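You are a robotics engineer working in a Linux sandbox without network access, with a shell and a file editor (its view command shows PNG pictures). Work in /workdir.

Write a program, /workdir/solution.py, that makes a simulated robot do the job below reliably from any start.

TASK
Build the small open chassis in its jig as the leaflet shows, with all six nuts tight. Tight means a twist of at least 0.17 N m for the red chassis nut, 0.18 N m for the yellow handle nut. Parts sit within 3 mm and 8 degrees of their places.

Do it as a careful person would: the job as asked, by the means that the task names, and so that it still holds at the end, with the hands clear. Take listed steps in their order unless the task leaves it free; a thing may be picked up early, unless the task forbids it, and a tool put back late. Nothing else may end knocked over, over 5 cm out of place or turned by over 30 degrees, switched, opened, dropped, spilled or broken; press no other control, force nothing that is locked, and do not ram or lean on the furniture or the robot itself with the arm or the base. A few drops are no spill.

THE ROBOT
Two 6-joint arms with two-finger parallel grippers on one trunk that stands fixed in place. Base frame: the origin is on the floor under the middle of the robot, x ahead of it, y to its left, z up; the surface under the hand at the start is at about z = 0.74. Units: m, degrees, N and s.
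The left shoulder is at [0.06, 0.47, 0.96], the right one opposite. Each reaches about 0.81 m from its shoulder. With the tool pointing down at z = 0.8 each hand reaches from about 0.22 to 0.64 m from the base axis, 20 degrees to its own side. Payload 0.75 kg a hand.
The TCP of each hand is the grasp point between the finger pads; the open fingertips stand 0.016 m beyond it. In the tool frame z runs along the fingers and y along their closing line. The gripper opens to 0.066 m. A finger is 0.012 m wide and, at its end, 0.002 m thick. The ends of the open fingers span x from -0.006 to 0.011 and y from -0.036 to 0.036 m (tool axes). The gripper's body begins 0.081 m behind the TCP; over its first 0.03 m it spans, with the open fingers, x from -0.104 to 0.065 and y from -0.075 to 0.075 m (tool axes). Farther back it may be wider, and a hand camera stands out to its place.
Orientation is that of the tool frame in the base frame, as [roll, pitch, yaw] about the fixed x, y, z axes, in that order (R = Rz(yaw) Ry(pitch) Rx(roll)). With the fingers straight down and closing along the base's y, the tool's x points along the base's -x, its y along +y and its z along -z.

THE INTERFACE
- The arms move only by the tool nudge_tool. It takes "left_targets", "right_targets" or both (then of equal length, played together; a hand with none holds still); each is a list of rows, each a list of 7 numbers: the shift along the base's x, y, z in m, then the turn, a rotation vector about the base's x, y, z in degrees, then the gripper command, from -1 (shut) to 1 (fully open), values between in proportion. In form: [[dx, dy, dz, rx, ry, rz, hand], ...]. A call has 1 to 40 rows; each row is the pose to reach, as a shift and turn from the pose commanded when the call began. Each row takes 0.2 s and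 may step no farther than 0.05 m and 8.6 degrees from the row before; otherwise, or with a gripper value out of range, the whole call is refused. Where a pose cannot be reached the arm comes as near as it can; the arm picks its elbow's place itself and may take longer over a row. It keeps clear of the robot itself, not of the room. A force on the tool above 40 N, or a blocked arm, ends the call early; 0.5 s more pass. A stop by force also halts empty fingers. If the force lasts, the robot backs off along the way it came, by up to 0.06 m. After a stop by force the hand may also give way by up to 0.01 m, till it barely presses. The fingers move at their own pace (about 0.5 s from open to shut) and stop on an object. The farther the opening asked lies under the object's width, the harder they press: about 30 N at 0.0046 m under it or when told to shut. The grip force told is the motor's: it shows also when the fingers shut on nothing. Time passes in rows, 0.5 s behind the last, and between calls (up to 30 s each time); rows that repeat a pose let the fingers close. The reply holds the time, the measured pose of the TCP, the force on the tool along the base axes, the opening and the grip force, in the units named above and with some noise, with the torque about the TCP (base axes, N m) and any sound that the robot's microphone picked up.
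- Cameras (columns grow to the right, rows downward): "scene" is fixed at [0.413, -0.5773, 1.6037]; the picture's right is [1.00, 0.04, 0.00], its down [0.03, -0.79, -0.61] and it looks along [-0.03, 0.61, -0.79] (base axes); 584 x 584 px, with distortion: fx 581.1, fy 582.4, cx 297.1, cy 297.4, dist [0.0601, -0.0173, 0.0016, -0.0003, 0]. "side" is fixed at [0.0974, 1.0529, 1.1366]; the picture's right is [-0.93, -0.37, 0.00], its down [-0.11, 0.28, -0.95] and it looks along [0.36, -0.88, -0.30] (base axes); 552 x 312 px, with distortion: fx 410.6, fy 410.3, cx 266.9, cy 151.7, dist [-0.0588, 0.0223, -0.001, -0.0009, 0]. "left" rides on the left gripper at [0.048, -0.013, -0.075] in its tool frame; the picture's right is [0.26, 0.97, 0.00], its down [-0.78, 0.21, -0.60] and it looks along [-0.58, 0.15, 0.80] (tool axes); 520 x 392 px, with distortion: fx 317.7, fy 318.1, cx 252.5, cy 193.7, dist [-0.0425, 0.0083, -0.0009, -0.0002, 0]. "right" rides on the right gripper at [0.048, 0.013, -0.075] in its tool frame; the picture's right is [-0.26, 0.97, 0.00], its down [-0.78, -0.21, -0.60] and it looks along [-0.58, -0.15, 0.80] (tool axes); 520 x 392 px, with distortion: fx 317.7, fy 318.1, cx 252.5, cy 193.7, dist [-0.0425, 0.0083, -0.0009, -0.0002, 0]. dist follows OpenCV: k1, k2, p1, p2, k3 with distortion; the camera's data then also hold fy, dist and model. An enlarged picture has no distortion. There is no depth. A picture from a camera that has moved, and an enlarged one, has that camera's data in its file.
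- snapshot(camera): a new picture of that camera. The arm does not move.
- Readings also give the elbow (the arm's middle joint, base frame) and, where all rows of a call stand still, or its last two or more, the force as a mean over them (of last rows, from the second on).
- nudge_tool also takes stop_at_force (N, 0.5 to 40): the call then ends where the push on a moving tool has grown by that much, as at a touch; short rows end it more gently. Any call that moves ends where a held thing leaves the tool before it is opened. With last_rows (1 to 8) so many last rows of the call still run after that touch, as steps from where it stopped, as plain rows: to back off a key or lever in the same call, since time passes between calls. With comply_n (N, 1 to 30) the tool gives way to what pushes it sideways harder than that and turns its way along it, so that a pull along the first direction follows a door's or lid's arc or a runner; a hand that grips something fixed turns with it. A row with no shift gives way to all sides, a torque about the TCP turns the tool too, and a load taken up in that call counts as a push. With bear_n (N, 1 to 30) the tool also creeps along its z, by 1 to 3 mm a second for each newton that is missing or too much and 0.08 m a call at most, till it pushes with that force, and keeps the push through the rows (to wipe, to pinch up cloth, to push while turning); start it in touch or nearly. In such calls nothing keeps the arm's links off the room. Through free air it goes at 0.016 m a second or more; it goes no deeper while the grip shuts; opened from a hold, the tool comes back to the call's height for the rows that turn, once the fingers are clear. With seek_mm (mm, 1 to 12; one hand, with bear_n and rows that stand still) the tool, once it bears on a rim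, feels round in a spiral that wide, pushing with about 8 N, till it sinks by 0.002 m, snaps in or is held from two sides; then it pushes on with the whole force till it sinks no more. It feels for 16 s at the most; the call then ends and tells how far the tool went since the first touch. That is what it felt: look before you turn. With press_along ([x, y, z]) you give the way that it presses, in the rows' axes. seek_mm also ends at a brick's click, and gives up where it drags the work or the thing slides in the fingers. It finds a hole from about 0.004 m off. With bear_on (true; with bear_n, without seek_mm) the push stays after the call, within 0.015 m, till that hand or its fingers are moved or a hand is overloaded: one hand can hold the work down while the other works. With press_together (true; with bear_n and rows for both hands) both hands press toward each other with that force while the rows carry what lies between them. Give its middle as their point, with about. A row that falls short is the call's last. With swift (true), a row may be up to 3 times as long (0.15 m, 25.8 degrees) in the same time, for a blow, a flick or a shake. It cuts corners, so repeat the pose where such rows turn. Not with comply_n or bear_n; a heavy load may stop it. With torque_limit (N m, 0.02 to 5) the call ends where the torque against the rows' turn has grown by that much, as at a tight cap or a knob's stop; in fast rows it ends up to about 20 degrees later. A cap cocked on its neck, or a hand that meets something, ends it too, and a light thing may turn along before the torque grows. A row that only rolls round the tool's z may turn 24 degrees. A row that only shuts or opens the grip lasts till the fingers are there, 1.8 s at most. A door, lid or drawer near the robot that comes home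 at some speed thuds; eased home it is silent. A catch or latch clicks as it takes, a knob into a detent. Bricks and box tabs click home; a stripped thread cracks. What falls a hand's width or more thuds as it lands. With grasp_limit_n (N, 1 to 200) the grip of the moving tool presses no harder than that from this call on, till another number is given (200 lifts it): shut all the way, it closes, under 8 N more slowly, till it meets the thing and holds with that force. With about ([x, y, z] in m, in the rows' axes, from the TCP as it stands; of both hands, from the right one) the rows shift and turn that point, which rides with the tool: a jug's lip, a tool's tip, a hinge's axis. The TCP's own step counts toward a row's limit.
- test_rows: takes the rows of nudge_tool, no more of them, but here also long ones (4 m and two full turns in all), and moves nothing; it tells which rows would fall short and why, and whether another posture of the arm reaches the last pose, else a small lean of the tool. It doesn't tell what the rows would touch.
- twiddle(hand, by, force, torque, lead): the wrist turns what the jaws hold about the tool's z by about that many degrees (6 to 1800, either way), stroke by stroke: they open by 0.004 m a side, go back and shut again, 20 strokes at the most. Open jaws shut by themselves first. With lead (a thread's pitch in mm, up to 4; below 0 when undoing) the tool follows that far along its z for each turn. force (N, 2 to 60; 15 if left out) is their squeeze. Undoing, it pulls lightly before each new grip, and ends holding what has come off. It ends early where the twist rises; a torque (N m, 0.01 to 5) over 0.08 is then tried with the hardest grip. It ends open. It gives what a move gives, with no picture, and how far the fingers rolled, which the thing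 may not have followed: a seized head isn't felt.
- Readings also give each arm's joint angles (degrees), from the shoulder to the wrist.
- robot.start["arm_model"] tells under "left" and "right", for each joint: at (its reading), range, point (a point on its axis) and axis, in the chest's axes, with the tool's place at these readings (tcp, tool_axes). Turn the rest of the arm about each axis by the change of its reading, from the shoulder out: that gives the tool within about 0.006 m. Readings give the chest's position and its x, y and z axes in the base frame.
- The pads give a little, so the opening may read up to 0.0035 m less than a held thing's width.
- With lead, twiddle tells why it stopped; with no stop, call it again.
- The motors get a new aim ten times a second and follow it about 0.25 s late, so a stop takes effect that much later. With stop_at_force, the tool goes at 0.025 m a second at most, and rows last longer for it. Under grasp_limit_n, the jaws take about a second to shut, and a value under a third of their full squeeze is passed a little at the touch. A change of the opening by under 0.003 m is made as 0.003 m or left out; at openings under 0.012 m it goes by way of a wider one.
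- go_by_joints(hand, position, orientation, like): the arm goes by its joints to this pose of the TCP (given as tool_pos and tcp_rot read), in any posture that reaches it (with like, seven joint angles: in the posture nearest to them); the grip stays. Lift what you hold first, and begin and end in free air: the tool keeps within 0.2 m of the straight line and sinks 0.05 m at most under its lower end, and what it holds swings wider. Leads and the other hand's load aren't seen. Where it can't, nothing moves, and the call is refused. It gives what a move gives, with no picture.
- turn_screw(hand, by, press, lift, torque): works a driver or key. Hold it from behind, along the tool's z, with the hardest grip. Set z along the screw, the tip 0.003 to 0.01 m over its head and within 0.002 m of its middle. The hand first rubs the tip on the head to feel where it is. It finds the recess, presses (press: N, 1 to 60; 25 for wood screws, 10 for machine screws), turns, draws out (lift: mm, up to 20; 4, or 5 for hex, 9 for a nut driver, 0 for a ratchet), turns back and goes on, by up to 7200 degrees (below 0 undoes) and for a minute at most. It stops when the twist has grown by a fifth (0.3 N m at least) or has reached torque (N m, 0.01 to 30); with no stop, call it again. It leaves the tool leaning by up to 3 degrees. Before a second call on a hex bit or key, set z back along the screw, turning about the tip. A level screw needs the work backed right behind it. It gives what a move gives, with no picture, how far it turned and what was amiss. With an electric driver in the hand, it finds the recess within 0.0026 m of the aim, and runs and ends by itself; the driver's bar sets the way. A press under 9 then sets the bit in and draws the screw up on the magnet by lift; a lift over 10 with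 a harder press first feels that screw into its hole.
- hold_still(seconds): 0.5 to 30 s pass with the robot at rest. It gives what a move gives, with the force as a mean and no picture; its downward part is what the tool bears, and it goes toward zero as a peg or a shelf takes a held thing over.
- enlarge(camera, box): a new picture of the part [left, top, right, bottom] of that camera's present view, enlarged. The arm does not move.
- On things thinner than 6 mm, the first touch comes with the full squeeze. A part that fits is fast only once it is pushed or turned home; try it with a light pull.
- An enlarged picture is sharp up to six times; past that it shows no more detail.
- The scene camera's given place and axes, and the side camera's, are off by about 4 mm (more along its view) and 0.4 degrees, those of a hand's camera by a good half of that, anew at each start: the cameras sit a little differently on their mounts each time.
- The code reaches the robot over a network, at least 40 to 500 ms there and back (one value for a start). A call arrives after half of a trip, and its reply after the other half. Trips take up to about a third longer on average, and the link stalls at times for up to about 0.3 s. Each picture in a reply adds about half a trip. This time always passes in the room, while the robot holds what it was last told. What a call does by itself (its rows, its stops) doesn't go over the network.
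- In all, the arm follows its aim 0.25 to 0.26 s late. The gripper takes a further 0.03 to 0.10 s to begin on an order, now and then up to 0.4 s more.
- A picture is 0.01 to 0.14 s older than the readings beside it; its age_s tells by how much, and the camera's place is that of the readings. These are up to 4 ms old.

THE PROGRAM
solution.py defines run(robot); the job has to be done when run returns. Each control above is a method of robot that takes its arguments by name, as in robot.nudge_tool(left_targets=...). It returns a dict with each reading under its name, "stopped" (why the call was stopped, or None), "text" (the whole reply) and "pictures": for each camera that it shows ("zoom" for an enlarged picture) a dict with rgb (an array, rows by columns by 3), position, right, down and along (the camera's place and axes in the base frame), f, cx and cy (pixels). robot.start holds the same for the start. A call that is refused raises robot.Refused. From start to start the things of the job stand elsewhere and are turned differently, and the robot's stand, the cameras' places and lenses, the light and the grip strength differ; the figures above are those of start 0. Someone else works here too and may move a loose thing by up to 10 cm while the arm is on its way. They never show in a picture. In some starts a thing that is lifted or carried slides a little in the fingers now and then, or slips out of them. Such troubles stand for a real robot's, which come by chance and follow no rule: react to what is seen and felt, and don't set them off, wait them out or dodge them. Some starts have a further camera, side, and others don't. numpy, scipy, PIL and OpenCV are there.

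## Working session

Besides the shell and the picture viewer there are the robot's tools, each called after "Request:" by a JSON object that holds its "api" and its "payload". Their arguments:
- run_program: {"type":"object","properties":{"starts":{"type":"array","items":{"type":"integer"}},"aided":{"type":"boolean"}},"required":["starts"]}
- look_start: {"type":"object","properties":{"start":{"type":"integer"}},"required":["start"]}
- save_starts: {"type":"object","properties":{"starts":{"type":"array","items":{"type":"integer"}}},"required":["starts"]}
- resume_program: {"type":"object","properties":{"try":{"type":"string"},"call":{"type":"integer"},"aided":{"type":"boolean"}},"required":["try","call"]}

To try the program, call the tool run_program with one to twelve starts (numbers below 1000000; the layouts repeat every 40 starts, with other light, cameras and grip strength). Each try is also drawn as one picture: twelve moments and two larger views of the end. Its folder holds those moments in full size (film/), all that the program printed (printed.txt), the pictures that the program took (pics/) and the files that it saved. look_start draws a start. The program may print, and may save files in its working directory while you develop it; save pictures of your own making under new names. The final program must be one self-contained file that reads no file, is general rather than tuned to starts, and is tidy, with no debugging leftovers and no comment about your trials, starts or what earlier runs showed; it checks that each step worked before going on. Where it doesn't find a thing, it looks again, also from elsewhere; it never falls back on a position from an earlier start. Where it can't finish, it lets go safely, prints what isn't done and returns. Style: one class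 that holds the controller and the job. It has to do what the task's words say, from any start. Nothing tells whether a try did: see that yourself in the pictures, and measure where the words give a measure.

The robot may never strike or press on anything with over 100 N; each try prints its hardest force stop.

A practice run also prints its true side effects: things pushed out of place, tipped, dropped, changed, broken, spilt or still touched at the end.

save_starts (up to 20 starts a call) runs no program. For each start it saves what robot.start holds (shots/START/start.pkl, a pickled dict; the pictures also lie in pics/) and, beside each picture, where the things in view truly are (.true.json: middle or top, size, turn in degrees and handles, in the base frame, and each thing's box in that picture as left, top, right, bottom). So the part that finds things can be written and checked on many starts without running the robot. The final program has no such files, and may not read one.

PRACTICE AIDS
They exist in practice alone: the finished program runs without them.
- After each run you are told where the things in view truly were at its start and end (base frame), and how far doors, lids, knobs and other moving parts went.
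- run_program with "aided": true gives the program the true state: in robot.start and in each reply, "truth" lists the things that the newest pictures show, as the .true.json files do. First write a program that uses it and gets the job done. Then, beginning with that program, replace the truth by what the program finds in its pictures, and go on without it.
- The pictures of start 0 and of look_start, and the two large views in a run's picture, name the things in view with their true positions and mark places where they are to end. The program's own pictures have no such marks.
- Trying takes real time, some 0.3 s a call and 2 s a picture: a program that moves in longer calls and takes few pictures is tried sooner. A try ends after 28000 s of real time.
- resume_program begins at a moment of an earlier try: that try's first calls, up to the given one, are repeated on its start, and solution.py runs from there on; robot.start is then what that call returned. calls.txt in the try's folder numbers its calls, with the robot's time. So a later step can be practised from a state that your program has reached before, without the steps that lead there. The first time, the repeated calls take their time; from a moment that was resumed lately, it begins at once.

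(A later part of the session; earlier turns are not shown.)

```bash
cd /workdir && cat src/e_arm.py src/f1_motion.py
```

```text
# ---------------------------------------------------------------- the arms (shoulder at the origin, six joints)

UPPER_ARM, KINK, FOREARM, WRIST = np.hypot(0.3, 0.06), np.arctan2(0.3, 0.06), 0.3, 0.2
TOOL_AXES = rot_y(90 * DEG)
LOWEST = np.array([-170, -95, 16, -150, 12, -168]) * DEG
HIGHEST = np.array([170, 69, 170, 150, 121, 168]) * DEG
FOLDED = np.array([0, -35, 120, 0, 80, 0]) * DEG
FULL_GAP, FINGERTIP = 66 * MM, np.array([3, 0, 16]) * MM


def links(q):
    """Frames of the upper arm, the forearm and the tool; the first two run along their x."""
    upper = rot_z(q[0]) @ rot_y(q[1] - KINK)
    fore = rot_z(q[0]) @ rot_y(q[1] + q[2] - 90 * DEG)
    hand = fore @ rot_x(q[3]) @ rot_y(q[4]) @ rot_x(q[5])
    elbow = upper[:, 0] * UPPER_ARM
    return pose(rotation=upper), pose(elbow, fore), pose(elbow + fore[:, 0] * FOREARM + hand[:, 0] * WRIST, hand @ TOOL_AXES)


def forward(q):
    return links(q)[2]


def joints_for(tool):
    """Joint angles for one tool pose or a stack of them; too far off, the arm is stretched toward it."""
    wrist = tool[..., :3, 3] - WRIST * tool[..., :3, 2]
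    swing, span = np.arctan2(wrist[..., 1], wrist[..., 0]), norm(wrist)
    rise = np.arcsin(wrist[..., 2] / span)
    rise = rise + np.arccos(np.clip((UPPER_ARM ** 2 + span ** 2 - FOREARM ** 2) / (2 * UPPER_ARM * span), -1, 1))
    bend = np.pi - np.arccos(np.clip((UPPER_ARM ** 2 + FOREARM ** 2 - span ** 2) / (2 * UPPER_ARM * FOREARM), -1, 1))
    fore = Rotation.from_euler("ZY", np.stack([swing, bend - rise], -1).reshape(-1, 2)).as_matrix()
    m = np.swapaxes(fore.reshape(tool[..., :3, :3].shape), -1, -2) @ tool[..., :3, :3] @ TOOL_AXES.T
    return np.stack([swing, KINK - rise, bend + 90 * DEG - KINK, np.arctan2(m[..., 1, 0], -m[..., 2, 0]),
                     np.arccos(np.clip(m[..., 0, 0], -1, 1)), np.arctan2(m[..., 0, 1], m[..., 0, 2])], -1)


def leeway(q):
    """How far the joints stay from their limits."""
    return np.minimum(q - LOWEST, HIGHEST - q).min(-1)


def joint_axes(q):
    """A point on each joint's axis, the axes, and the tool's pose."""
    upper, fore, tool = links(q)
    wrist = tool[:3, 3] - WRIST * tool[:3, 2]
    points = np.array([0 * EZ, 0 * EZ, fore[:3, 3], wrist, wrist, wrist])
    pitch = fore[:3, :3] @ rot_x(q[3])[:, 1]
    return points, np.array([EZ, upper[:3, 1], upper[:3, 1], fore[:3, 0], pitch, tool[:3, 2]]), tool


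def jacobian(q):
    points, axes, tool = joint_axes(q)
    return np.hstack([np.cross(axes, tool[:3, 3] - points), axes]).T


def loads(q):
    """The turning load of the arm's own weight on each joint, as weight times lever in rough units."""
    points, axes, tool = joint_axes(q)
    masses = ((points[2], 0.45, 2), (points[3], 1.0, 3), (apply(tool, [-0.02, 0, -0.11]), 1.2, 6))
    return sum(weight * (np.cross(spot - points, -EZ) * axes).sum(1) * (np.arange(6) < count) for spot, weight, count in masses)


SAG = np.array([0, 1.0, 0.75, 5.0, 2.0, 5.0]) * DEG
FRICTION = np.array([0.12, 0.25, 0.28, 0.15, 0.2, 0.23]) * DEG
SLACK = np.array([0.05, 0.03, 0.05, 0.12, 0.08, 0.15]) * DEG
LOAD_FRICTION = np.array([0, 0.5, 0.45, 0.1, 0.5, 0.2])


def trailing(q, way):
    """By how much the soft joints come to rest beside their aim after moving the given way."""
    sag = SAG * loads(q)
    return sag - way * (FRICTION + LOAD_FRICTION * np.abs(sag))


def tool_turn(yaw, lean=0.0):
    """Fingers down and closing square to the yaw, their tips leant toward it."""
    return rot_z(yaw) @ rot_y(-lean) @ np.diag([-1.0, 1.0, -1.0])


@functools.lru_cache(maxsize=None)
def draw_gripper(gap):
    """The gripper in its tool frame, at a gap in mm."""
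    shape = new_shape()
    for k in (-1, 1):
        def section(x0, x1, y0, y1, z):
            return (x0, x1, *sorted((k * (gap / 2 + y0), k * (gap / 2 + y1))), z)
        add_wedge(shape, section(-2, 8, 0.08, 1.7, 16), section(-18.6, 17.1, 4.7, 22.1, -30))
        add_wedge(shape, section(-18.6, 17.1, 4.7, 22.1, -30), section(-30, 26, 6, 26, -52), edges=False)
        add_wedge(shape, section(-30, 26, 6, 26, -52), section(-30, 26, 0, 26, -74), edges=False)
    add_solid(shape, rectangle(-25, 25, -77, 77), -100, -76)
    add_solid(shape, rectangle(-112, -25, -30, 30), -140, -90)
    add_solid(shape, rectangle(-35, 35, -40, 40), -215, -100)
    return finish(shape, 15 * MM)


def draw_camera(side):
    shape = new_shape()
    add_solid(shape, rectangle(25, 65, side * 12 - 15, side * 12 + 15), -100, -69)
    return finish(shape, 15 * MM)


def draw_link(length, radius):
    shape = new_shape()
    add_solid(shape, ring(0, 0, radius, 8), -0.5 * radius, length / MM + 0.5 * radius, pose(rotation=TOOL_AXES))
    return finish(shape, 30 * MM)


CAMERA_SHAPES = dict(left=draw_camera(-1), right=draw_camera(1))
LINK_SHAPES = draw_link(UPPER_ARM, 60), draw_link(FOREARM, 50)


def paced(length, step):
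    """Distances along a way, at most a step apart, that start and end gently."""
    count = max(2, int(np.ceil(1.4 * length / step)))
    speeds = np.minimum(1.0, np.minimum(np.arange(1, count + 1) / 2, (np.arange(count, 0, -1) / 3.5) ** 1.5))
    return np.cumsum(speeds) / speeds.sum() * length


def leg_lengths(postures):
    return np.maximum(norm(np.diff(postures, axis=0) * [0.55, 0.5, 0.4, 0.3, 0.35, 0.33]), 1e-6)


def sweep(postures, step=0.045):
    """Postures along straight legs in joint space."""
    ends = np.r_[0, np.cumsum(leg_lengths(postures))]
    distances = paced(ends[-1], step)
    return list(np.array([np.interp(distances, ends, column) for column in np.array(postures).T]).T)


def hoist(q, height):
    """Postures in which the tool rises; where the arm is too short to go straight up, the shoulder swings it."""
    postures, count = [q], int(height / 0.02) + 1
    for _ in range(count):
        q, tool = postures[-1], forward(postures[-1])
        straight = joints_for(raised(tool, height / count))
        fits = leeway(straight) >= min(leeway(q), 3 * DEG) and np.abs(straight - q).max() < 14 * DEG
        postures.append(straight if fits else q - np.eye(6)[1] * height / count / norm(tool[:2, 3]))
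    return postures


def folded(q, share):
    """A posture with the hand drawn in toward the shoulder."""
    return q + share * (FOLDED - q) * [0, 1, 1, 1, 1, 0]


@functools.lru_cache(maxsize=None)
def grasps_for(name):
    """Tool poses in a part's frame, the width that each spans, and how awkward it is."""
    poses, widths, costs = [], [], []
    for hold in KINDS[name].holds:
        for x, yaw, lean in itertools.product(hold.spots, hold.yaws, np.arange(-40, 56, 5) * DEG):
            turn = tool_turn(yaw, lean)
            poses.append(pose(np.array([x, 0, hold.tip + 5 * MM * abs(np.sin(lean))]) - turn @ FINGERTIP, turn))
            widths.append(hold.width)
            costs.append(hold.cost + (lean / (28 * DEG)) ** 2 * (1 if lean >= 0 else 3) + (x / (45 * MM)) ** 2)
    return Record(poses=np.array(poses), widths=np.array(widths), costs=np.array(costs))


def strain(q):
    """How awkward postures are; infinite for those that cannot be taken."""
    cost = (np.maximum(50 * DEG - q[..., 2], 0) / (20 * DEG)) ** 2 + (np.maximum(6 * DEG - leeway(q), 0) / (4 * DEG)) ** 2
    return np.where(leeway(q) < 0, np.inf, cost + 0.1 * q[..., 5] ** 2)


# ---------------------------------------------------------------- keeping clear

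def obstacles(bodies):
    return Record(points=np.vstack([apply(body.pose, body.shape.cloud) for body in bodies]), solids=world_solids(bodies))


def point_distance(points, solids, limit):
    """About how near the points come to the solids, up to a limit."""
    planes, middles, reaches = solids
    points = points[((points > (middles - reaches[:, None]).min(0) - limit) &
                     (points < (middles + reaches[:, None]).max(0) + limit)).all(1)]
    squares = (points ** 2).sum(1)[:, None] - 2 * points @ middles.T + (middles ** 2).sum(1)
    point, solid = np.nonzero(squares < (reaches + limit) ** 2)
    outside = np.einsum("nkj,nj->nk", planes[solid, :, :3], points[point]) - planes[solid, :, 3]
    return outside.max(1).min(initial=limit)


def clearance(bodies, scene, limit=0.01):
    own = obstacles(bodies)
    return min(point_distance(scene.points, own.solids, limit), point_distance(own.points, scene.solids, limit))


# ---------------------------------------------------------------- the job

TABLE = 0.74
CRUISE, NUT_TIP = 0.125, 6 * MM
OPEN_PLAY, RELEASE_PLAY, LEAST_ROOM, RELAY_COST = 6 * MM, 3 * MM, 1.5 * MM, 3.0
ERROR_SIZES = np.r_[[0.05] * 6, [8 * MM] * 3, [0.4 * DEG] * 3, [0.5 * DEG] * 3, [3 * DEG] * 3]
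PARKED = dict(left=np.array([60, -35, 125, 0, 80, 0]) * DEG, right=np.array([-60, -35, 125, 0, 80, 0]) * DEG)


class ChassisBuilder:
    """Holds what is known of arms, cameras and parts, and does the leaflet's steps with it."""

    def __init__(self, robot):
        self.robot = robot
        self.lenses = {name: Record(f=picture["f"], centre=np.array([picture["cx"], picture["cy"]]), rgb=picture["rgb"])
                       for name, picture in robot.start["pictures"].items()}
        self.eyes = {name: Record(pose=camera_pose(picture), doubt=in_space(5 * MM, 0.45 * DEG))
                     for name, picture in robot.start["pictures"].items() if name not in HANDS}
        self.arms = {hand: self.new_arm(hand, robot.start) for hand in HANDS}
        self.jig, self.leaflet, self.parts, self.grasp_costs = None, None, [], {}
        self.read(robot.start)

    @staticmethod
    def new_arm(hand, start):
        model = start["arm_model"][hand]
        chest = pose(start["chest position"], np.array(start["chest axes"]).T)
        tool = chest @ pose(model["tcp"], Rotation.from_matrix(np.array(model["tool_axes"]).T).as_matrix())
        shoulder = pose(apply(chest, model["point"][1]))
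        signs = np.array([-1, 1, 1, -1, 1, -1]) if model["axis"][0][2] < 0 else np.ones(6)
        mount = inverse(tool) @ camera_pose(start["pictures"][hand])
        return Record(hand=hand, shoulder=shoulder, base=shoulder, signs=signs, given_mount=mount, mount=mount,
                      errors=np.zeros(len(ERROR_SIZES)), sightings=[], aim=None, sure=False, way=np.ones(6), extra=np.zeros((6, 2)),
                      grip=1.0, held=None, grasp=None)

    # ------------------------------------------------------------ readings and where the tools truly are

    def call(self, name, **arguments):
        reply = getattr(self.robot, name)(**arguments)
        self.read(reply)
        return reply

    def read(self, reply):
        for hand, arm in self.arms.items():
            turn = Rotation.from_euler("xyz", reply[hand + "_tcp_rot"], degrees=True).as_matrix()
            told = inverse(arm.shoulder) @ pose(reply[hand + "_tool_pos"], turn)
            q = np.delete(reply[hand + "_joint angles"], 2) * DEG * arm.signs
            weights = np.r_[[DEG / MM] * 3, [1] * 3]
            arm.q = q + np.linalg.lstsq(np.vstack([jacobian(q) * weights[:, None], np.eye(6)]),
                                        np.r_[difference(told, forward(q)) * weights, np.zeros(6)], rcond=None)[0]
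            arm.gap, arm.squeeze = reply[hand + "_finger_gap"], reply[hand + "_finger_force"]
            arm.force, arm.torque = np.array(reply[hand + "_force"]), np.array(reply[hand + "_wrist_torque"])
            self.update_tool(arm)

    def update_tool(self, arm):
        arm.tool = self.tool_at(arm, arm.q)
        if arm.held:
            arm.held.pose = arm.tool @ arm.grasp

    @staticmethod
    def bent(errors, q):
        """The true joint angles behind their readings: each is set off, and gives under the arm's weight."""
        return q + errors[:6] + errors[12:] * loads(q)

    def tool_at(self, arm, q):
        return arm.base @ forward(self.bent(arm.errors, q))

    def joints_to(self, arm, tool):
        """The joint readings at which the tool truly has this pose."""
        true = joints_for(inverse(arm.base) @ tool)
        q = true - arm.errors[:6]
        return q - arm.errors[12:] * loads(q)

    def learn_sighting(self, arm, eye):
        """Refits the arm's errors with one more measured pose of its camera."""
        arm.sightings.append((eye.q, eye.pose, np.linalg.inv(eye.covariance + in_space(0.6 * MM, 0.1 * DEG))))
        for _ in range(3):
            matrix, vector = np.diag(ERROR_SIZES ** -2.0), -arm.errors * ERROR_SIZES ** -2.0
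            for q, seen, weight in arm.sightings:
                points, axes, tool = joint_axes(self.bent(arm.errors, q))
                camera = arm.base @ tool @ arm.mount
                points, axes = apply(arm.base, points), axes @ arm.base[:3, :3].T
                turns = np.hstack([np.cross(axes, camera[:3, 3] - points), axes]).T
                tips = np.hstack([np.cross(np.eye(3), camera[:3, 3] - points[0]), np.eye(3)]).T
                slopes = np.hstack([turns, np.eye(6)[:, :3], tips, turns * loads(q)])
                miss = difference(seen, camera)
                trust = 1 / (1 + miss @ weight @ miss / 30) if len(arm.sightings) > 3 else 1.0
                matrix += trust * slopes.T @ weight @ slopes
                vector += trust * slopes.T @ weight @ miss
            arm.errors = arm.errors + np.linalg.solve(matrix, vector)
            arm.base = moved(arm.shoulder, arm.errors[6:12])
        self.update_tool(arm)

    # ------------------------------------------------------------ moving

    @staticmethod
    def resting_aim(arm):
        return arm.q - trailing(arm.q, 0) - arm.extra.mean(1)

    def take_aim(self, arm):
        """Rows count from the commanded pose, which a move by joints to where the arm stands makes known."""
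        aim = self.resting_aim(arm)
        tool = arm.shoulder @ forward(aim)
        self.call("go_by_joints", hand=arm.hand, position=tool[:3, 3].tolist(),
                  orientation=Rotation.from_matrix(tool[:3, :3]).as_euler("xyz", degrees=True).tolist(),
                  like=np.insert(aim * arm.signs / DEG, 2, 0).tolist())
        arm.aim, arm.sure = aim, True

    def aims_for(self, arm, path, still):
        """Motor aims that drag the joints along a path in spite of their sag and friction, and rest the still ones."""
        aims, aim, reached, way = [], arm.aim, arm.q, arm.way
        for q in path:
            moving = (np.abs(q - reached) > np.where((q - reached) * way > 0, 0.005, 0.02) * DEG) & ~still
            way = np.where(moving, np.sign(q - reached), way)
            reached = np.where(moving, q, reached)
            dragged = q - trailing(q, way) - arm.extra[np.arange(6), (way > 0) * 1]
            aim = np.where(still, self.resting_aim(arm), np.where(moving, dragged, aim))
            aims.append(aim)
        arm.way = way
        return aims

    def follow(self, arm, path, gap=None, slack=1.0, learn=0.0, **options):
        """Plays a path of joint readings, a row each, and tells whether it ran to its end.
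        A joint whose way is within the slack stays at rest, which is more exact than moving it."""
        if not arm.sure:
            self.take_aim(arm)
        still = np.abs(np.array(path) - arm.q).max(0) <= slack * SLACK
        aims, before = [], arm.aim
        if gap is not None:
            aims, arm.grip = [arm.aim], float(np.clip(2 * gap / FULL_GAP - 1, -1, 1))
        for aim in self.aims_for(arm, path, still):
            size = difference(forward(aim), forward(before))
            count = int(max(norm(size[:3]) / 0.045, norm(size[3:]) / (7.8 * DEG)) / (3 if options.get("swift") else 1)) + 1
            aims += [before + (aim - before) * k / count for k in range(1, count + 1)]
            before = aim
        for first in range(0, len(aims), 40):
            shifts = [difference(forward(aim), forward(arm.aim)) for aim in aims[first:first + 40]]
            rows = [[*shift[:3].tolist(), *(shift[3:] / DEG).tolist(), arm.grip] for shift in shifts]
            reply = self.call("nudge_tool", **{arm.hand + "_targets": rows}, **options)
            arm.aim = aims[first + len(rows) - 1]
            if reply["stopped"]:
                arm.sure = False
                return False
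        arm.extra[np.arange(6), (arm.way > 0) * 1] += learn * np.clip(arm.q - path[-1], -DEG, DEG) * ~still
        return True

    def line(self, arm, tools, step, start=None):
        """Joint readings along straight legs through tool poses, in steps that ease off at the end."""
        tools = [arm.tool if start is None else start, *tools]
        lengths = [max(norm(d[:3]), 0.3 * norm(d[3:]), 1e-6) for d in map(difference, tools[1:], tools)]
        ends, path = np.r_[0, np.cumsum(lengths)], []
        for distance in paced(ends[-1], step):
            leg = min(np.searchsorted(ends, distance), len(lengths)) - 1
            path.append(self.joints_to(arm, between(tools[leg], tools[leg + 1], (distance - ends[leg]) / lengths[leg])))
        return path

    def move(self, arm, *tools, step=0.02, **options):
        return self.follow(arm, self.line(arm, tools, step), **options)

    def slopes(self, arm, point):
        """How each joint shifts and turns a point that rides with the tool."""
        points, axes, _ = joint_axes(self.bent(arm.errors, arm.q))
        points, axes = apply(arm.base, points), axes @ arm.base[:3, :3].T
        return np.hstack([np.cross(axes, point - points), axes]).T

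    def settle(self, arm, frame, goal, lever, tolerance, hover=5 * MM):
        """Steers as few joints as it can till a dip of the shoulder alone would bring a frame of the tool to its goal.
        Every move misses by about half a millimetre, so it tries till one is good. Returns the miss that is left."""
        weights = np.array([1, 1, 1, 0.025, 0.025, 0.02 + lever])
        for _ in range(20):
            now = arm.tool @ frame
            slopes, miss = self.slopes(arm, now[:3, 3]) * weights[:, None], difference(goal, now) * weights
            options = []
            for chosen in itertools.product((0, 1), repeat=5):
                change = np.linalg.lstsq(slopes * np.insert(chosen, 1, 1), miss, rcond=None)[0] * np.insert(chosen, 1, 1)
                left = norm(slopes @ change - miss)
                options.append((left ** 2 + np.dot(chosen, [1, 2, 1, 1, 1]) * tolerance ** 2, left, change))
            _, left, change = min(options, key=lambda option: option[0])
            change[1] += hover / slopes[2, 1]
            change[1] *= abs(change[1] * slopes[2, 1]) > 0.35 * hover
            if not change.any():
                return left
            self.follow(arm, [arm.q + change] * 2, slack=0, learn=0.15)
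        return np.inf

    def dip(self, arm, frame, height, **options):
        """Lowers a frame of the tool to a height with the shoulder alone."""
        now = (arm.tool @ frame)[:3, 3]
        change = np.eye(6)[1] * (height - now[2]) / self.slopes(arm, now)[2, 1]
        return self.follow(arm, [arm.q + change * share for share in (0.25, 0.5, 0.7, 0.85, 1, 1)], **options)

    def set_gap(self, arm, gap, rows=3, **options):
        """Moves only the fingers."""
        grip = float(np.clip(2 * gap / FULL_GAP - 1, -1, 1))
        self.call("nudge_tool", **{arm.hand + "_targets": [[0, 0, 0, 0, 0, 0, grip]] * rows}, **options)
        arm.grip = grip

    def pause(self, seconds=0.5):
        self.call("hold_still", seconds=seconds)
```

```bash
cd /workdir && cat src/f2_seeing.py src/f3_planning.py src/f4_handling.py src/f5_nuts.py
```

```text
    # ------------------------------------------------------------ seeing

    def other(self, arm):
        return self.arms[HANDS[arm.hand == "left"]]

    def arm_bodies(self, arm, q=None, gap=None):
        """The gripper, its camera, the upper arm and the forearm."""
        upper, fore, tool = (arm.base @ frame for frame in links(self.bent(arm.errors, arm.q if q is None else q)))
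        shapes = draw_gripper(round((arm.gap if gap is None else gap) / MM)), CAMERA_SHAPES[arm.hand], *LINK_SHAPES
        return [Record(shape=shape, pose=frame, blur=2 * MM) for shape, frame in zip(shapes, (tool, tool, upper, fore))]

    def screens(self):
        """The robot, as far as it can hide things."""
        return [body for arm in self.arms.values() for body in self.arm_bodies(arm)]

    def eye_of(self, camera):
        if camera in self.eyes:
            return self.eyes[camera]
        arm = self.arms[camera]
        return Record(pose=arm.tool @ arm.mount, q=arm.q, doubt=in_space(1.5 * MM, 0.25 * DEG))

    def window(self, camera, eye, points, margin):
        """The box of a camera's picture that holds the points with a margin round them, or None."""
        lens = self.lenses[camera]
        size = np.array(lens.rgb.shape[1::-1])
        pixels, depth = project(Record(eye=eye, f=lens.f, centre=lens.centre), points)
        room = (margin * lens.f / depth)[:, None]
        low, high = np.maximum((pixels - room).min(0), 0), np.minimum((pixels + room).max(0), size)
        if (high - low).min() < 8:
            return None
        span = np.ceil(size * np.clip(((high - low) / size).max(), 1 / 6, 1))
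        corner = np.clip((low + high - span) / 2, 0, size - span).round()
        return [int(v) for v in (*corner, *(corner + span))]

    def look(self, camera, points=None, margin=0.01, eye=None):
        """A new view from a camera, enlarged to the points if there are any."""
        eye = eye or self.eye_of(camera)
        whole = [0, 0, *self.lenses[camera].rgb.shape[1::-1]]
        box = whole if points is None else self.window(camera, eye, np.reshape(points, (-1, 3)), margin) or whole
        picture = next(iter(self.robot.enlarge(camera=camera, box=box)["pictures"].values()))
        if camera in self.arms:
            arm = self.arms[camera]
            tool = inverse(arm.shoulder) @ camera_pose(picture) @ inverse(arm.given_mount)
            arm.q = arm.q + np.linalg.lstsq(np.vstack([jacobian(arm.q), 0.02 * np.eye(6)]),
                                            np.r_[difference(tool, forward(arm.q)), np.zeros(6)], rcond=None)[0]
            self.update_tool(arm)
            eye.pose, eye.q = arm.tool @ arm.mount, arm.q
        return make_view(picture, eye)

    def find_jig(self):
        """Finds the wooden plate in the scene camera; its pose then is the frame that all else is measured in."""
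        eye = self.eyes["scene"]
        xs, ys = np.arange(0.2, 0.8, 0.004), np.arange(-0.45, 0.55, 0.004)
        image, valid = plan_view(self.look("scene"), TABLE + JIG_TOP * MM, xs, ys)
        wood = (paint_match(WOOD, image) * valid).astype(np.float32)
        score = cv2.boxFilter(wood, -1, (61, 43)) * 2.4 - cv2.boxFilter(wood, -1, (73, 55)) * 1.6
        i, j = np.unravel_index(score.argmax(), score.shape)
        guess = pose([xs[i], ys[j], TABLE])
        view = self.look("scene", box_corners(new_body("jig", guess)), 0.03)
        tries = [new_body("jig", guess @ pose(rotation=rot_z(yaw * DEG))) for yaw in (0, -8, 8)]
        for jig in tries:
            fit_edges([view], [jig], [(jig, jig.pose, on_table(0.02, 0.2))], start=8 * MM)
        self.jig = max(tries, key=lambda jig: jig.match)

    def calibrate_mount(self, arm):
        """Finds how the hand's camera truly sits, from the fingers' edges."""
        eye = Record(pose=arm.mount)
        view = self.look(arm.hand)
        view.eye = eye
        fingers = Record(shape=draw_gripper(round(arm.gap / MM, 1)), pose=np.eye(4))
        fit_edges([view], [fingers], [(eye, arm.given_mount, in_space(1.7 * MM, 0.15 * DEG))], start=4 * MM)
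        if fingers.match > 0.3:
            arm.mount = eye.pose
        return fingers.match

    def viewing_tool(self, arm, spot, distance, yaw, lean):
        """The tool pose whose camera sees a spot from a distance, a little above the middle of its picture."""
        turn = tool_turn(yaw, lean)
        return pose(spot - turn @ apply(arm.mount, unit(np.array([0, -0.12, 1])) * distance), turn)

    def sight_jig(self, arm, doubt):
        """Measures the hand's camera against the jig and learns the arm's errors from it."""
        view = self.look(arm.hand, box_corners(self.jig), doubt + 0.01)
        eye, expected = view.eye, view.eye.pose
        if doubt > 0.01:
            aim_roughly(view, self.jig, doubt)
        fit_edges([view], [self.jig], [(eye, expected, in_space(0.02, 0.1))], self.screens(), start=6 * MM)
        if eye.match > 0.42:
            self.learn_sighting(arm, eye)
        return eye.match

    # ------------------------------------------------------------ planning

    def furniture(self):
        return [new_body("bench", self.jig.pose), self.jig, self.leaflet]

    def standing(self, *left_out):
        """The parts that stand on the table or in the jig."""
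        left_out = [*left_out, *(arm.held for arm in self.arms.values())]
        return [part for part in self.parts if not any(part is other for other in left_out)]

    def hand_bodies(self, arm, tool, gap):
        return [Record(shape=shape, pose=tool, blur=0) for shape in (draw_gripper(round(gap / MM)), CAMERA_SHAPES[arm.hand])]

    def moving_bodies(self, arm, q):
        """The arm with what it holds."""
        bodies = self.arm_bodies(arm, q)
        return bodies + ([new_body(arm.held.kind, bodies[0].pose @ arm.grasp)] if arm.held else [])

    def rough_joints(self, arm, tools):
        return joints_for(inverse(arm.base) @ tools) - arm.errors[:6]

    def grip_costs(self, arm, name, where, rise):
        """For each grasp and each like way of turning a part there: the tool's pose and the strain to reach it."""
        tools = where @ like_turns(name) @ grasps_for(name).poses[:, None]
        above = tools.copy()
        above[..., 2, 3] += rise
        q, q_above = self.rough_joints(arm, tools), self.rough_joints(arm, above)
        costs = np.maximum(strain(q), strain(q_above))
        return tools, np.where(np.abs(q - q_above).max(-1) < 60 * DEG, costs, np.inf)

    def new_stop(self, name, where, rise, play, scene, **facts):
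        """A spot where a part is taken or left, with the open fingers' play on each side."""
        return Record(name=name, where=where, rise=rise, play=play, scene=scene, known={},
                      reach={hand: self.grip_costs(arm, name, where, rise) for hand, arm in self.arms.items()}, **facts)

    def best_turn(self, stop, hand, grasp):
        """The cost and the tool pose of the best way to use a grasp at a stop, crowding counted in."""
        if (hand, grasp) not in stop.known:
            best, (tools, costs) = (np.inf, None), stop.reach[hand]
            for turn in np.argsort(costs[grasp]):
                if costs[grasp, turn] >= best[0]:
                    break
                tool, gap = tools[grasp, turn], grasps_for(stop.name).widths[grasp] + 2 * stop.play
                room = clearance(self.hand_bodies(self.arms[hand], tool, gap), stop.scene, 8 * MM)
                cost = costs[grasp, turn] + 0.4 * (8 * MM / room - 1) ** 1.5 if room > LEAST_ROOM else np.inf
                best = min(best, (cost, tool), key=lambda option: option[0])
            stop.known[hand, grasp] = best
        return stop.known[hand, grasp]

    def grasp_cost(self, name, hand, grasp):
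        """How awkward a grasp is; infinite if the part itself is in the gripper's way."""
        if (name, hand, grasp) not in self.grasp_costs:
            grasps = grasps_for(name)
            hands = self.hand_bodies(self.arms[hand], grasps.poses[grasp], grasps.widths[grasp] + 8 * MM)
            room = clearance(hands, obstacles([new_body(name, np.eye(4))]))
            self.grasp_costs[name, hand, grasp] = grasps.costs[grasp] if room > 3.5 * MM else np.inf
        return self.grasp_costs[name, hand, grasp]

    def best_carry(self, sources, targets, bound=np.inf):
        """The cheapest way for one hand to take a part from a source to a target, or None."""
        name, options, best = sources[0].name, [], None
        for source, target, hand in itertools.product(sources, targets, HANDS):
            least = grasps_for(name).costs + source.reach[hand][1].min(1) + target.reach[hand][1].min(1) + source.cost + target.cost
            options += [(least[grasp], source, target, hand, grasp) for grasp in np.nonzero(least < bound)[0]]
        for least, source, target, hand, grasp in sorted(options, key=lambda option: option[0]):
            if least >= bound:
                break
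            cost = self.grasp_cost(name, hand, grasp) + source.cost + target.cost
            for stop in (source, target):
                cost += self.best_turn(stop, hand, grasp)[0] if cost < bound else 0
            if cost < bound:
                bound = cost
                best = Record(cost=cost, arm=self.arms[hand], source=source, target=target,
                              grasp=grasps_for(name).poses[grasp], width=grasps_for(name).widths[grasp],
                              take=source.known[hand, grasp][1], leave=target.known[hand, grasp][1])
        return best

    def source_for(self, part):
        return self.new_stop(part.kind, part.pose, 0.1, OPEN_PLAY, obstacles(self.furniture() + self.standing(part)),
                             part=part, cost=0.0)

    def target_for(self, name, place, scene):
        return self.new_stop(name, self.jig.pose @ place, KINDS[name].depth + 0.03, RELEASE_PLAY, scene, place=place, cost=0.0)

    def free_spots(self, part, scene):
        """Stops on the table, clear of everything, where a part can be put down to be taken anew."""
        kind, spots = KINDS[part.kind], []
        around = obstacles([self.jig, self.leaflet] + self.standing(part))
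        yaws = np.arange(0, 360 / kind.turns, 22.5) * DEG
        for x, y, yaw in itertools.product(np.arange(-0.19, 0.1, 0.03), np.arange(-0.42, 0.43, 0.03), yaws):
            body = new_body(part.kind, self.jig.pose @ pose([x, y, 0], rot_z(yaw)))
            corners = apply(inverse(self.jig.pose), box_corners(body))
            if corners[:, 0].min() > -0.21 and np.abs(corners[:, 1]).max() < 0.51:
                spots.append((body.pose[0, 3] + 1.5 * abs(body.pose[1, 3]), body))
        stops = []
        for _, body in sorted(spots, key=lambda spot: spot[0]):
            room = clearance([body], around, 25 * MM)
            if room > 10 * MM and len(stops) < 40:
                stops.append(self.new_stop(part.kind, body.pose, 0.1, OPEN_PLAY, scene, place=None,
                                           cost=0.5 * (25 * MM / room - 1)))
        return stops

    def plan(self, parts, places):
        """The next carry for like parts: into a place, or onto the table where a better grasp can be had."""
        sources = [self.source_for(part) for part in parts]
        scene = obstacles(self.furniture() + self.standing())
        targets = [self.target_for(parts[0].kind, place, scene) for place in places]
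        best = self.best_carry(sources, targets)
        bound = best.cost if best else np.inf
        for source in sources if bound > RELAY_COST else []:
            for spot in self.free_spots(source.part, source.scene):
                second = self.best_carry([spot], targets, bound - RELAY_COST)
                first = second and self.best_carry([source], [spot], bound - RELAY_COST - second.cost)
                if first:
                    best, bound = first, first.cost + second.cost + RELAY_COST
                    first.then = second
        return best

    # ------------------------------------------------------------ travelling

    def lowest(self, arm, q):
        """How far over the table the hand and its load are in a posture."""
        gripper, camera, _, _, *load = self.moving_bodies(arm, q)
        return min(apply(body.pose, body.shape.cloud)[:, 2].min() for body in (gripper, camera, *load)) - TABLE

    def route(self, arm, goal):
        """A path that leads up, across over the tops of all loose parts, and down to a posture; None if none is clear."""
        scene = obstacles(self.furniture() + self.standing() + self.arm_bodies(self.other(arm)))
        needs = [max(CRUISE - self.lowest(arm, q), 0) for q in (arm.q, goal)]
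        routes = []
        for first, last, fold in itertools.product((0, 0.04, 0.08, 0.16), (0, 0.04, 0.08, 0.16), (0, 0.35, 0.7, 1)):
            up, down = hoist(arm.q, needs[0] + first), hoist(goal, needs[1] + last)[::-1]
            routes.append((up, [up[-1], folded(up[-1], fold), folded(down[0], fold), down[0]], down))
        routes.sort(key=lambda legs: leg_lengths(sum(legs, [])).sum())
        for room, (up, across, down) in itertools.product((14 * MM, 6 * MM), routes):
            postures = sweep(across, 0.02)
            postures = [postures[k] for k in np.argsort(np.arange(len(postures)) * 0.618034 % 1)]
            if all(leeway(q) > -2 * DEG and self.lowest(arm, q) > CRUISE - 0.01
                   and clearance(self.moving_bodies(arm, q), scene, 0.02) > room for q in postures):
                return [q for leg in (up, across, down) if leg_lengths(leg).sum() > MM for q in sweep(leg)] + [goal]
        return None

    def travel(self, arm, goal):
        arm.base = moved(arm.shoulder, arm.errors[6:12])
        self.update_tool(arm)
        path = self.route(arm, goal)
        return path is not None and self.follow(arm, path, learn=0.3)

    def park(self, arm):
        if np.abs(arm.q - PARKED[arm.hand]).max() > 5 * DEG:
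            self.travel(arm, PARKED[arm.hand])

    # ------------------------------------------------------------ measuring

    def placed(self, name=None):
        return [part for part in self.standing() if part.place is not None and name in (None, part.kind)]

    def fit(self, views, movers, start=3 * MM):
        """Fits the views' eyes, what is built so far, and the movers, each of which comes with its doubt."""
        built = [part for part in self.placed() if not any(part is body for body, _ in movers)]
        movers = movers + [(part, on_table(0.6 * MM, 0.6 * DEG)) for part in built]
        bodies = [body for body, _ in movers]
        priors = [(thing, thing.pose, doubt) for thing, doubt in movers + [(view.eye, view.eye.doubt) for view in views]]
        return fit_edges(views, [self.jig] + bodies, priors, self.screens() + [self.leaflet] + self.standing(*bodies), start)

    def correct(self, arm, eye):
        """Sets the arm's whole frame off so that its camera is where it was measured; this holds nearby."""
        held = arm.held and arm.held.pose
        arm.base = eye.pose @ inverse(self.tool_at(arm, eye.q) @ arm.mount) @ arm.base
        if arm.held:
            arm.grasp = inverse(self.tool_at(arm, eye.q)) @ held
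        self.update_tool(arm)

    def locate(self, arm, part, start):
        """Measures a loose part with the hand's own camera."""
        view = self.look(arm.hand, box_corners(part), 0.012 + start)
        near = [other for other in self.standing(part) if other.place is None
                and in_picture(view, project(view, box_corners(other))[0]).any()]
        self.fit([view], [(part, on_table(2 * start, 10 * DEG))] + [(other, on_table(3 * MM, 3 * DEG)) for other in near], start)
        self.correct(arm, view.eye)
        return part.match

    def check_hold(self, arm):
        """Measures how the part lies in the fingers."""
        part = arm.held
        view = self.look(arm.hand, box_corners(part), 0.012)
        fit_edges([view], [part], [(part, part.pose, in_space(3 * MM, 4 * DEG))], self.arm_bodies(arm)[:1], 3 * MM)
        arm.grasp = inverse(arm.tool) @ part.pose
        return part.match

    def measure(self, arm, seat):
        """Measures the held part against the jig and what is built in it."""
        part = arm.held
        points = np.vstack([box_corners(part), box_corners(new_body(part.kind, seat))])
        views = [self.look(camera, points, 0.03) for camera in (arm.hand, *self.eyes)]
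        self.fit(views, [(part, in_space(2 * MM, 2 * DEG))], 2 * MM)
        self.correct(arm, views[0].eye)
        for eye in self.eyes.values():
            eye.doubt = eye.covariance + in_space(0.1 * MM, 0.005 * DEG)
        return part.match

    def seat_for(self, name, nominal):
        """A nominal seat, shifted and turned onto the pegs as they stand."""
        holes = apply(nominal, KINDS[name].holes)
        pegs = [(peg, part) for part in self.placed() for peg in apply(part.pose, KINDS[part.kind].pegs)]
        mates = [min(pegs, key=lambda peg: norm((peg[0] - hole)[:2])) for hole in holes] if name != "foot" else []
        if not mates:
            return nominal
        ends = np.array([peg for peg, _ in mates])
        heading = np.arctan2(*(ends[-1] - ends[0])[1::-1]) if len(ends) > 1 else yaw_of(mates[0][1].pose)
        turn = wrap(heading - yaw_of(nominal), np.pi / 2) if KINDS[name].turns <= 4 else 0
        return moved(nominal, np.r_[(ends - holes).mean(0)[:2], 0, 0, 0, turn])

    @staticmethod
    def miss(part, goal):
        """How far the part's holes, or its corners, are beside where they would be at the goal."""
        points = KINDS[part.kind].holes if KINDS[part.kind].turns != 4 else np.c_[ring(0, 0, 8 * MM, 4), np.zeros(4)]
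        return norm((apply(part.pose, points) - apply(goal, points))[:, :2]).max()

    # ------------------------------------------------------------ taking and leaving

    def pick(self, carry):
        arm, part = carry.arm, carry.source.part
        self.park(self.other(arm))
        grasp = inverse(part.pose) @ carry.take
        q = self.joints_to(arm, carry.take)
        assert self.travel(arm, hoist(q, CRUISE - self.lowest(arm, q))[-1])
        self.set_gap(arm, carry.width + 2 * OPEN_PLAY)
        self.locate(arm, part, 5 * MM)
        self.follow(arm, sweep([arm.q, hoist(self.joints_to(arm, part.pose @ grasp), 0.045)[-1]], 0.03))
        self.locate(arm, part, 2 * MM)
        tips = pose(FINGERTIP)
        goal = part.pose @ grasp @ tips
        self.move(arm, raised(part.pose @ grasp, 5 * MM), step=0.012)
        self.settle(arm, tips, goal, 0.02, 1.0 * MM)
        self.dip(arm, tips, goal[2, 3])
        self.set_gap(arm, 0, rows=4)
        arm.held, arm.grasp = part, inverse(arm.tool) @ part.pose
        self.follow(arm, sweep(hoist(arm.q, 0.04), 0.015))
        self.check_hold(arm)

    def insert(self, arm, nominal, offset=np.zeros(6)):
        part, kind = arm.held, KINDS[arm.held.kind]
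        assert self.travel(arm, self.joints_to(arm, raised(nominal, kind.depth + 0.012) @ inverse(arm.grasp)))
        for _ in range(2):
            self.measure(arm, nominal)
            seat = self.seat_for(part.kind, nominal)
            self.settle(arm, arm.grasp, moved(raised(seat, kind.depth), offset), kind.holes[-1, 0], 0.35 * MM)
        self.dip(arm, arm.grasp, seat[2, 3] + kind.depth - 3 * MM)
        self.measure(arm, nominal)
        return seat

    def release(self, arm, width):
        part = arm.held
        self.set_gap(arm, width + 2 * RELEASE_PLAY)
        arm.held = None
        self.follow(arm, sweep(hoist(arm.q, 0.04), 0.015))
        return part

    # ------------------------------------------------------------ turning nuts

    @staticmethod
    def stroke_tools(centre, lean, yaws):
        """Tool poses round a nut whose underside is at the centre; an upright tool has its own axis on the stud."""
        pad = FINGERTIP * [min(abs(lean) / (15 * DEG), 1), 1, 1]
        tip = centre + EZ * (NUT_TIP + 5 * MM * abs(np.sin(lean)))
        return np.array([pose(tip - turn @ pad, turn) for turn in (tool_turn(yaw, lean) for yaw in yaws)])

    def best_strokes(self, nut):
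        """The hand, the lean and the clockwise run of yaws that give the longest stroke on a nut."""
        seat = (self.jig.pose @ nut.place)[:3, 3]
        scene = obstacles(self.furniture() + self.standing(nut))
        gap, step = KINDS[nut.kind].holds[0].width + 2 * RELEASE_PLAY, 7.5 * DEG
        yaws, best = -step * np.arange(96), Record(worth=0)
        for arm, lean in itertools.product(self.arms.values(), np.array([0, *range(10, 51, 5)]) * DEG):
            tools = self.stroke_tools(seat, lean, yaws)
            q = self.rough_joints(arm, tools)
            free = [leeway(q[k]) > 3 * DEG and q[k, 2] > 27 * DEG
                    and clearance(self.hand_bodies(arm, tools[k], gap), scene) > 3 * MM for k in range(48)] * 2
            first = 0
            for k in range(96):
                if not free[k] or np.abs(q[k] - q[k - 1]).max() > 3 * step:
                    first = k + (not free[k])
                worth = min(k - first, 48 if lean == 0 else 16) - lean / (25 * DEG)
                if worth > best.worth:
                    best = Record(worth=worth, arm=arm, lean=lean, yaws=yaws[first:k + 1], gap=gap)
        return best
```

```bash
cd /workdir && cat expbase.py devtools.py exp5.py exp6.py exp7.py build.py dev.py p1.py; ls runs; ls start0/pics; ls shots/0/pics
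```

```text
class X(ChassisBuilder):
    ncall=0; nfit=0; save=True
    def call(s,name,**a):
        r=super().call(name,**a); s.reply=r; s.ncall+=1
        if r['stopped']: log('STOPPED',r['stopped'])
        if 'sound' in r['text'].lower() or 'heard' in r['text'].lower(): log('SOUND',[l for l in r['text'].split('\n') if 'sound' in l.lower() or 'heard' in l.lower()])
        return r
    def look(s,*a,**k):
        s.ncall+=1; return super().look(*a,**k)
    def rel(s,p):
        d=inverse(s.jig.pose)@p; return np.r_[d[:3,3]*1e3,np.array([d[2,1],-d[2,0]])/DEG,yaw_of(d)/DEG]
    def fit(s,views,movers,start=3*MM):
        b=[m.pose for m,_ in movers]; e=[v.eye.pose for v in views]; t=time.process_time()
        sets=super().fit(views,movers,start); s.nfit+=1
        if movers:
            m=movers[0][0]
            log(f'  fit{s.nfit} {m.kind} m={m.match:.2f} d',difference(m.pose,b[0])*U6,'sd',np.sqrt(np.diag(m.covariance))*U6,'eyes',[round(float(v.eye.match),2) for v in views],difference(views[0].eye.pose,e[0])*U6,f'{time.process_time()-t:.1f}s')
        if s.save: tile([overlay(v,sets) for v in views],3,f'fit{s.nfit:03d}.jpg')
        return sets
    def check_hold(s,a):
        g=a.held.pose; r=super().check_hold(a); log(f'  hold m={r:.2f}',difference(a.held.pose,g)*U6,'gap',a.gap,a.squeeze); return r
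    def settle(s,a,f,g,*x,**k):
        n=s.ncall; r=super().settle(a,f,g,*x,**k); log('    settle',s.ncall-n,round(r*1e3,2),difference(a.tool@f,g)*U6); return r
    def travel(s,a,goal):
        t=time.process_time(); r=super().travel(a,goal); log('  travel',a.hand,r,goal/DEG,(a.q-goal)/DEG,f'{time.process_time()-t:.1f}s'); return r
    def dump(s,tag):
        r=s.robot; s.robot=None; rp=s.reply; s.reply=None
        pickle.dump(s.__dict__,open(f'state_{tag}.pkl','wb')); s.robot=r; s.reply=rp; log('DUMP',tag,'call',s.ncall,'time',rp['time_s'])
    @classmethod
    def load(cls,robot,path):
        s=cls.__new__(cls); s.__dict__.update(pickle.load(open(path,'rb'))); s.robot=robot
        for b in s.parts+[s.jig,s.leaflet]: b.shape=SHAPES[b.kind]
        return s
    def setup(s,hands=HANDS):
        for a in s.arms.values():
            s.take_aim(a); log('mount',s.calibrate_mount(a),difference(a.mount,a.given_mount)*U6)
        for a in s.arms.values(): s.follow(a,sweep([a.q,PARKED[a.hand]]),learn=0.3)
        s.find_jig(); log('jig',s.jig.pose[:3,3]*1e3,yaw_of(s.jig.pose)/DEG,s.jig.match)
        s.leaflet=new_body('leaflet',s.jig.pose@pose([.12,0,0]))
        views=[s.look(c,box_corners(s.jig),0.03) for c in s.eyes]
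        for v in views:
            if v.eye is not s.eyes['scene']: aim_roughly(v,s.jig,0.02)
        s.fit(views,[],4*MM); log('eyes',[v.eye.match for v in views])
        for e in s.eyes.values(): e.doubt=e.covariance+in_space(.3*MM,.02*DEG)
        J=s.jig.pose[:3,3]
        for a in [s.arms[h] for h in hands]:
            az=np.arctan2(*(J-a.base[:3,3])[1::-1]); scene=obstacles(s.furniture()); C=[]
            for d,yaw,lean in itertools.product((.25,.3,.36),range(-60,61,20),range(-10,46,10)):
                q=s.joints_to(a,s.viewing_tool(a,J,d,az+yaw*DEG,lean*DEG))
                if leeway(q)>8*DEG and s.lowest(a,q)>0.15 and clearance(s.moving_bodies(a,q),scene,.06)>.05: C.append(q)
            C=np.array(C); ch=[C[norm(C-C.mean(0)).argmin()]]
            for k in range(4): ch.append(C[np.min([norm(C-c) for c in ch],0).argmax()])
            for k,q in enumerate(ch):
                s.travel(a,q); E=a.tool@a.mount; n=len(a.sightings)
                m=s.sight_jig(a,0.04 if n<2 else 0.008)
                log(a.hand,k,len(C),round(m,2),difference(a.sightings[-1][1],E)*U6)
            log(a.errors[:6]/DEG,a.errors[6:12]*U6,a.errors[12:]/DEG)
            s.park(a)
    def carry(s,name,k,finish=True):
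        place=KINDS[name].places[k]
        while True:
            c=s.plan([p for p in s.parts if p.kind==name and p.place is None],[place])
            log('CARRY',name,k,c.arm.hand,round(c.cost,1),c.width,apply(c.grasp,FINGERTIP)*1e3,np.arccos(-c.grasp[2,2])/DEG,'relay' if c.target.place is None else '')
            s.pick(c); a=c.arm
            nominal=min(c.target.where@like_turns(name),key=lambda p:norm(difference(p,c.leave@inverse(a.grasp))[3:]))
            if c.target.place is None:
                assert s.travel(a,s.joints_to(a,raised(nominal,.012)@inverse(a.grasp)))
                s.move(a,raised(nominal,-2*MM)@inverse(a.grasp),step=0.004); p=s.release(a,c.width); p.pose=nominal; s.locate(a,p,3*MM); continue
            if not finish: return c,nominal
            seat=s.insert(a,nominal); log('  seat',s.rel(seat),'part',s.rel(a.held.pose),a.force)
            s.finish(c,seat); s.dump(f'{name}{k}'); return
    def finish(s,c,seat):
        a=c.arm
        s.move(a,raised(seat,-1.5*MM)@inverse(a.grasp),step=0.006); s.measure(a,seat); log('  down',s.rel(a.held.pose),a.force)
        p=s.release(a,c.width); p.place=c.target.place
        p.pose=pose([*p.pose[:2,3],seat[2,3]],rot_z(yaw_of(p.pose)))
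        views=[s.look(cam,box_corners(p),0.03) for cam in (a.hand,*s.eyes)]
        s.fit(views,[(p,in_space(1.5*MM,2*DEG))],2*MM); log('  RESULT',s.rel(p.pose))
        p.pose=pose([*p.pose[:2,3],seat[2,3]],rot_z(yaw_of(p.pose)))
    def truth_parts(s,n):
        T={}
        for f in glob.glob(f'/workdir/shots/{n}/pics/*.true.json'):
            for t in json.load(open(f))['things']: T[tuple(t['centre'])]=t
        s.parts=true_bodies(T.values())
        v=s.look('scene')
        for p in s.parts: p.pose=pose(s.off+[0,0,0])@p.pose
import pickle,glob,sys,time,json,os
sys.path.insert(0,'/workdir')
from util import tile, plot
np.set_printoptions(precision=2,suppress=True,linewidth=200)
U6=np.array([1e3]*3+[1/DEG]*3)
def undist(p):
    if p.get('dist') is None: return p
    K=np.array([[p['f'],0,p['cx']],[0,p['fy'],p['cy']],[0,0,1]]); K2=K.copy(); K2[1,1]=p['f']
    q=dict(p); q['rgb']=cv2.undistort(p['rgb'],K,np.array(p['dist']),None,K2); q['dist']=None; return q
def overlay(view,sets,k=1):
    im=cv2.resize(view.rgb,None,fx=k,fy=k,interpolation=cv2.INTER_CUBIC)
    for s in sets:
        if s.view is not view: continue
        px=(project(view,apply(s.body.pose,s.local))[0]+0.5)*k-0.5
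        for p,t in zip(px,getattr(s,'trust',np.ones(len(px)))):
            cv2.circle(im,(int(round(p[0]*16)),int(round(p[1]*16))),10,(0,255,0) if t>0.4 else (255,0,255),-1,cv2.LINE_AA,4)
    return im
NAMES={'chassis foot':'foot','long black rail':'long','black cross rail':'cross','silver upright':'upright','blue board carrier':'carrier','orange carrying handle':'handle','red chassis nut':'red','yellow handle nut':'yellow'}
def true_bodies(things):
    return [new_body(NAMES[t['name']],pose([*t['centre'][:2],0.74],rot_z(t['yaw']*DEG))) for t in things if t['name'] in NAMES]
_logf=[None]
def log(*a):
    if _logf[0] is None: _logf[0]=open('log.txt','w')
    print(*a,file=_logf[0],flush=True)
def run(robot):
    s=X(robot); s.setup(); s.off=np.zeros(3); s.truth_parts(0); s.dump('setup')
    for name in ('foot','long','cross'):
        for k in range(len(KINDS[name].places)): s.carry(name,k)
def see(s,a,p,tag):
    views=[s.look(cam,box_corners(p),0.02) for cam in (a.hand,*s.eyes)]
    s.fit(views,[(p,in_space(2*MM,2*DEG))],2*MM); log('  SEE',tag,s.rel(p.pose),'tool',s.rel(a.tool@pose(FINGERTIP)),a.force,a.torque,a.gap)
def run(robot):
    s=X.load(robot,'/workdir/runs/014_start0/state_cross0.pkl'); s.pause(2.0)
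    c,nominal=s.carry('red',2,finish=False); a=c.arm; p=a.held
    s.dump('nutheld')
    seat=s.insert(a,nominal); log('  seat',s.rel(seat),'part',s.rel(p.pose),a.force)
    s.dump('nuton')
    s.move(a,raised(pose([*seat[:2,3],p.pose[2,3]],p.pose[:3,:3]),-4*MM)@inverse(a.grasp),step=0.002); s.measure(a,seat); log('pressed',s.rel(p.pose),a.force)
    base=pose([*seat[:2,3],p.pose[2,3]-2*MM],p.pose[:3,:3])
    s.move(a,*[base@pose(rotation=rot_z(-k*10*DEG))@inverse(a.grasp) for k in range(1,6)],step=0.02); s.measure(a,seat); log('turned',s.rel(p.pose),a.force,a.torque)
    s.release(a,c.width); see(s,a,p,'released'); s.dump('nutfree')
def see(s,a,p,tag):
    views=[s.look(cam,box_corners(p),0.015) for cam in (a.hand,'side')]
    s.fit(views,[(p,in_space(2*MM,2*DEG))],2*MM); s.correct(a,views[0].eye); log('  SEE',tag,s.rel(p.pose),'tool',s.rel(a.tool@pose([0,0,.016])),a.gap)
def run(robot):
    s=X.load(robot,'/workdir/runs/016_start0/state_nutfree.pkl'); s.pause(0.5); a=s.arms['left']
    p=[p for p in s.parts if p.kind=='red' and p.pose[2,3]>0.78][0]; p.pose=raised(p.pose,-4*MM); p.place=KINDS['red'].places[2]
    b=s.best_strokes(p); log(b.arm.hand,b.lean/DEG,b.yaws[[0,-1]]/DEG)
    b.yaws=b.yaws[::3]
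    T=s.stroke_tools(p.pose[:3,3],b.lean,b.yaws)[0]; f=pose([0,0,.016])
    assert s.travel(a,s.joints_to(a,raised(T,.025))); s.set_gap(a,b.gap+4*MM); see(s,a,p,'above')
    T=s.stroke_tools(p.pose[:3,3],b.lean,b.yaws)[0]
    s.move(a,raised(T,.005),step=.01); s.settle(a,f,T@f,0,.4*MM); s.dip(a,np.eye(4),T[2,3])
    see(s,a,p,'ready'); s.dump('ready')
    c=p.pose[:3,3].copy(); seat=(s.jig.pose@p.place)[2,3]
    for k,F in enumerate([10]*9+[15,20,200,200]):
        path=[s.joints_to(a,t) for t in s.stroke_tools(c,b.lean,b.yaws)]
        if F>10: path=path[:5]
        t0=time.time()
        s.follow(a,path+path[-1:],gap=0,slack=2.5,swift=True,grasp_limit_n=F)
        log(k,F,'t',s.reply['time_s'],'tq',a.torque,'F',a.force,'lag',(a.q-path[-1])/DEG,'aim-q',(a.aim-a.q)[5]/DEG,a.gap,a.squeeze,'tool',s.rel(a.tool@f)[:3])
        s.follow(a,path[::-1],gap=b.gap,slack=2.5,swift=True); log('   real',time.time()-t0)
        if k%2==0 or k>6: see(s,a,p,k)
        c[2]=max(p.pose[2,3]-.5*MM,seat)
#!/usr/bin/env python3
"""build.py [extra files]: joins src/*.py and the extras into solution.py"""
import glob,sys
parts=[open(f).read() for f in sorted(glob.glob('/workdir/src/*.py'))]
out=sys.argv[1:] and sys.argv[1].startswith('-o') and sys.argv.pop(1)[2:] or 'solution.py'
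parts+=['\n\n'+open(f).read() for f in sys.argv[1:]]
open('/workdir/'+out,'w').write(''.join(parts))
import pickle,glob,sys,time
sys.path.insert(0,'/workdir')
exec(compile(''.join(open(f).read() for f in sorted(glob.glob('/workdir/src/*.py'))),'/workdir/joined.py','exec'))
open('/workdir/joined.py','w').write(''.join(open(f).read() for f in sorted(glob.glob('/workdir/src/*.py'))))
exec(open('/workdir/devtools.py').read())
from dev import *
JP=pickle.load(open('jigs.pkl','rb'))
def world(n):
    r=pickle.load(open(f'shots/{n}/start.pkl','rb')); s=ChassisBuilder(Record(start=r))
    s.jig=new_body('jig',JP[n]); s.leaflet=new_body('leaflet',JP[n]@pose([.12,0,0])); T={}
    for f in glob.glob(f'shots/{n}/pics/*.true.json'):
        for t in json.load(open(f))['things']: T[tuple(t['centre'])]=t
    s.parts=true_bodies(T.values()); return s
def desc(c):
    lean=np.arctan2(-c.grasp[2,0]*-1,-c.grasp[2,2])/DEG; x=apply(c.grasp,FINGERTIP)[0]*1e3
    return f'{c.arm.hand[0]}{c.cost:.1f}/l{lean:.0f}/x{x:.0f}/w{c.width*1e3:.0f}'
if __name__=='__main__':
  for n in map(int,sys.argv[1:]):
    s=world(n); out=[]; t0=time.time()
    for name,kind in KINDS.items():
        out.append('| '+name)
        for place in kind.places:
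            loose=[p for p in s.parts if p.kind==name and p.place is None]
            if not loose: p=new_body(name,s.jig.pose@place); p.place=place; s.parts.append(p); continue
            c=s.plan(loose,[place])
            if c is None: out.append('NONE'); p=loose[0]
            else: p=c.source.part; out.append(desc(c)+('>'+desc(c.then) if c.target.place is None else ''))
            p.pose=s.jig.pose@place; p.place=place
    print(n,(JP[n][:2,3]*1e3).round(),round(time.time()-t0),' '.join(out),flush=True)
002_start0
003_start2
004_start0
005_start0
005_start1
006_start0
006_start1
007_start0
007_start1
008_start0
008_start2
009_start0
009_start2
010_start0
010_start2
011_start0
011_start2
012_start0
012_start2
013_start0
014_start0
015_start0
016_start0
017_start0
018_start0
000_left.json
000_left.png
000_right.json
000_right.png
000_scene.json
000_scene.png
000_side.json
000_side.png
000_left.json
000_left.png
000_left.true.json
000_right.json
000_right.png
000_right.true.json
000_scene.json
000_scene.png
000_scene.true.json
000_side.json
000_side.png
000_side.true.json
```

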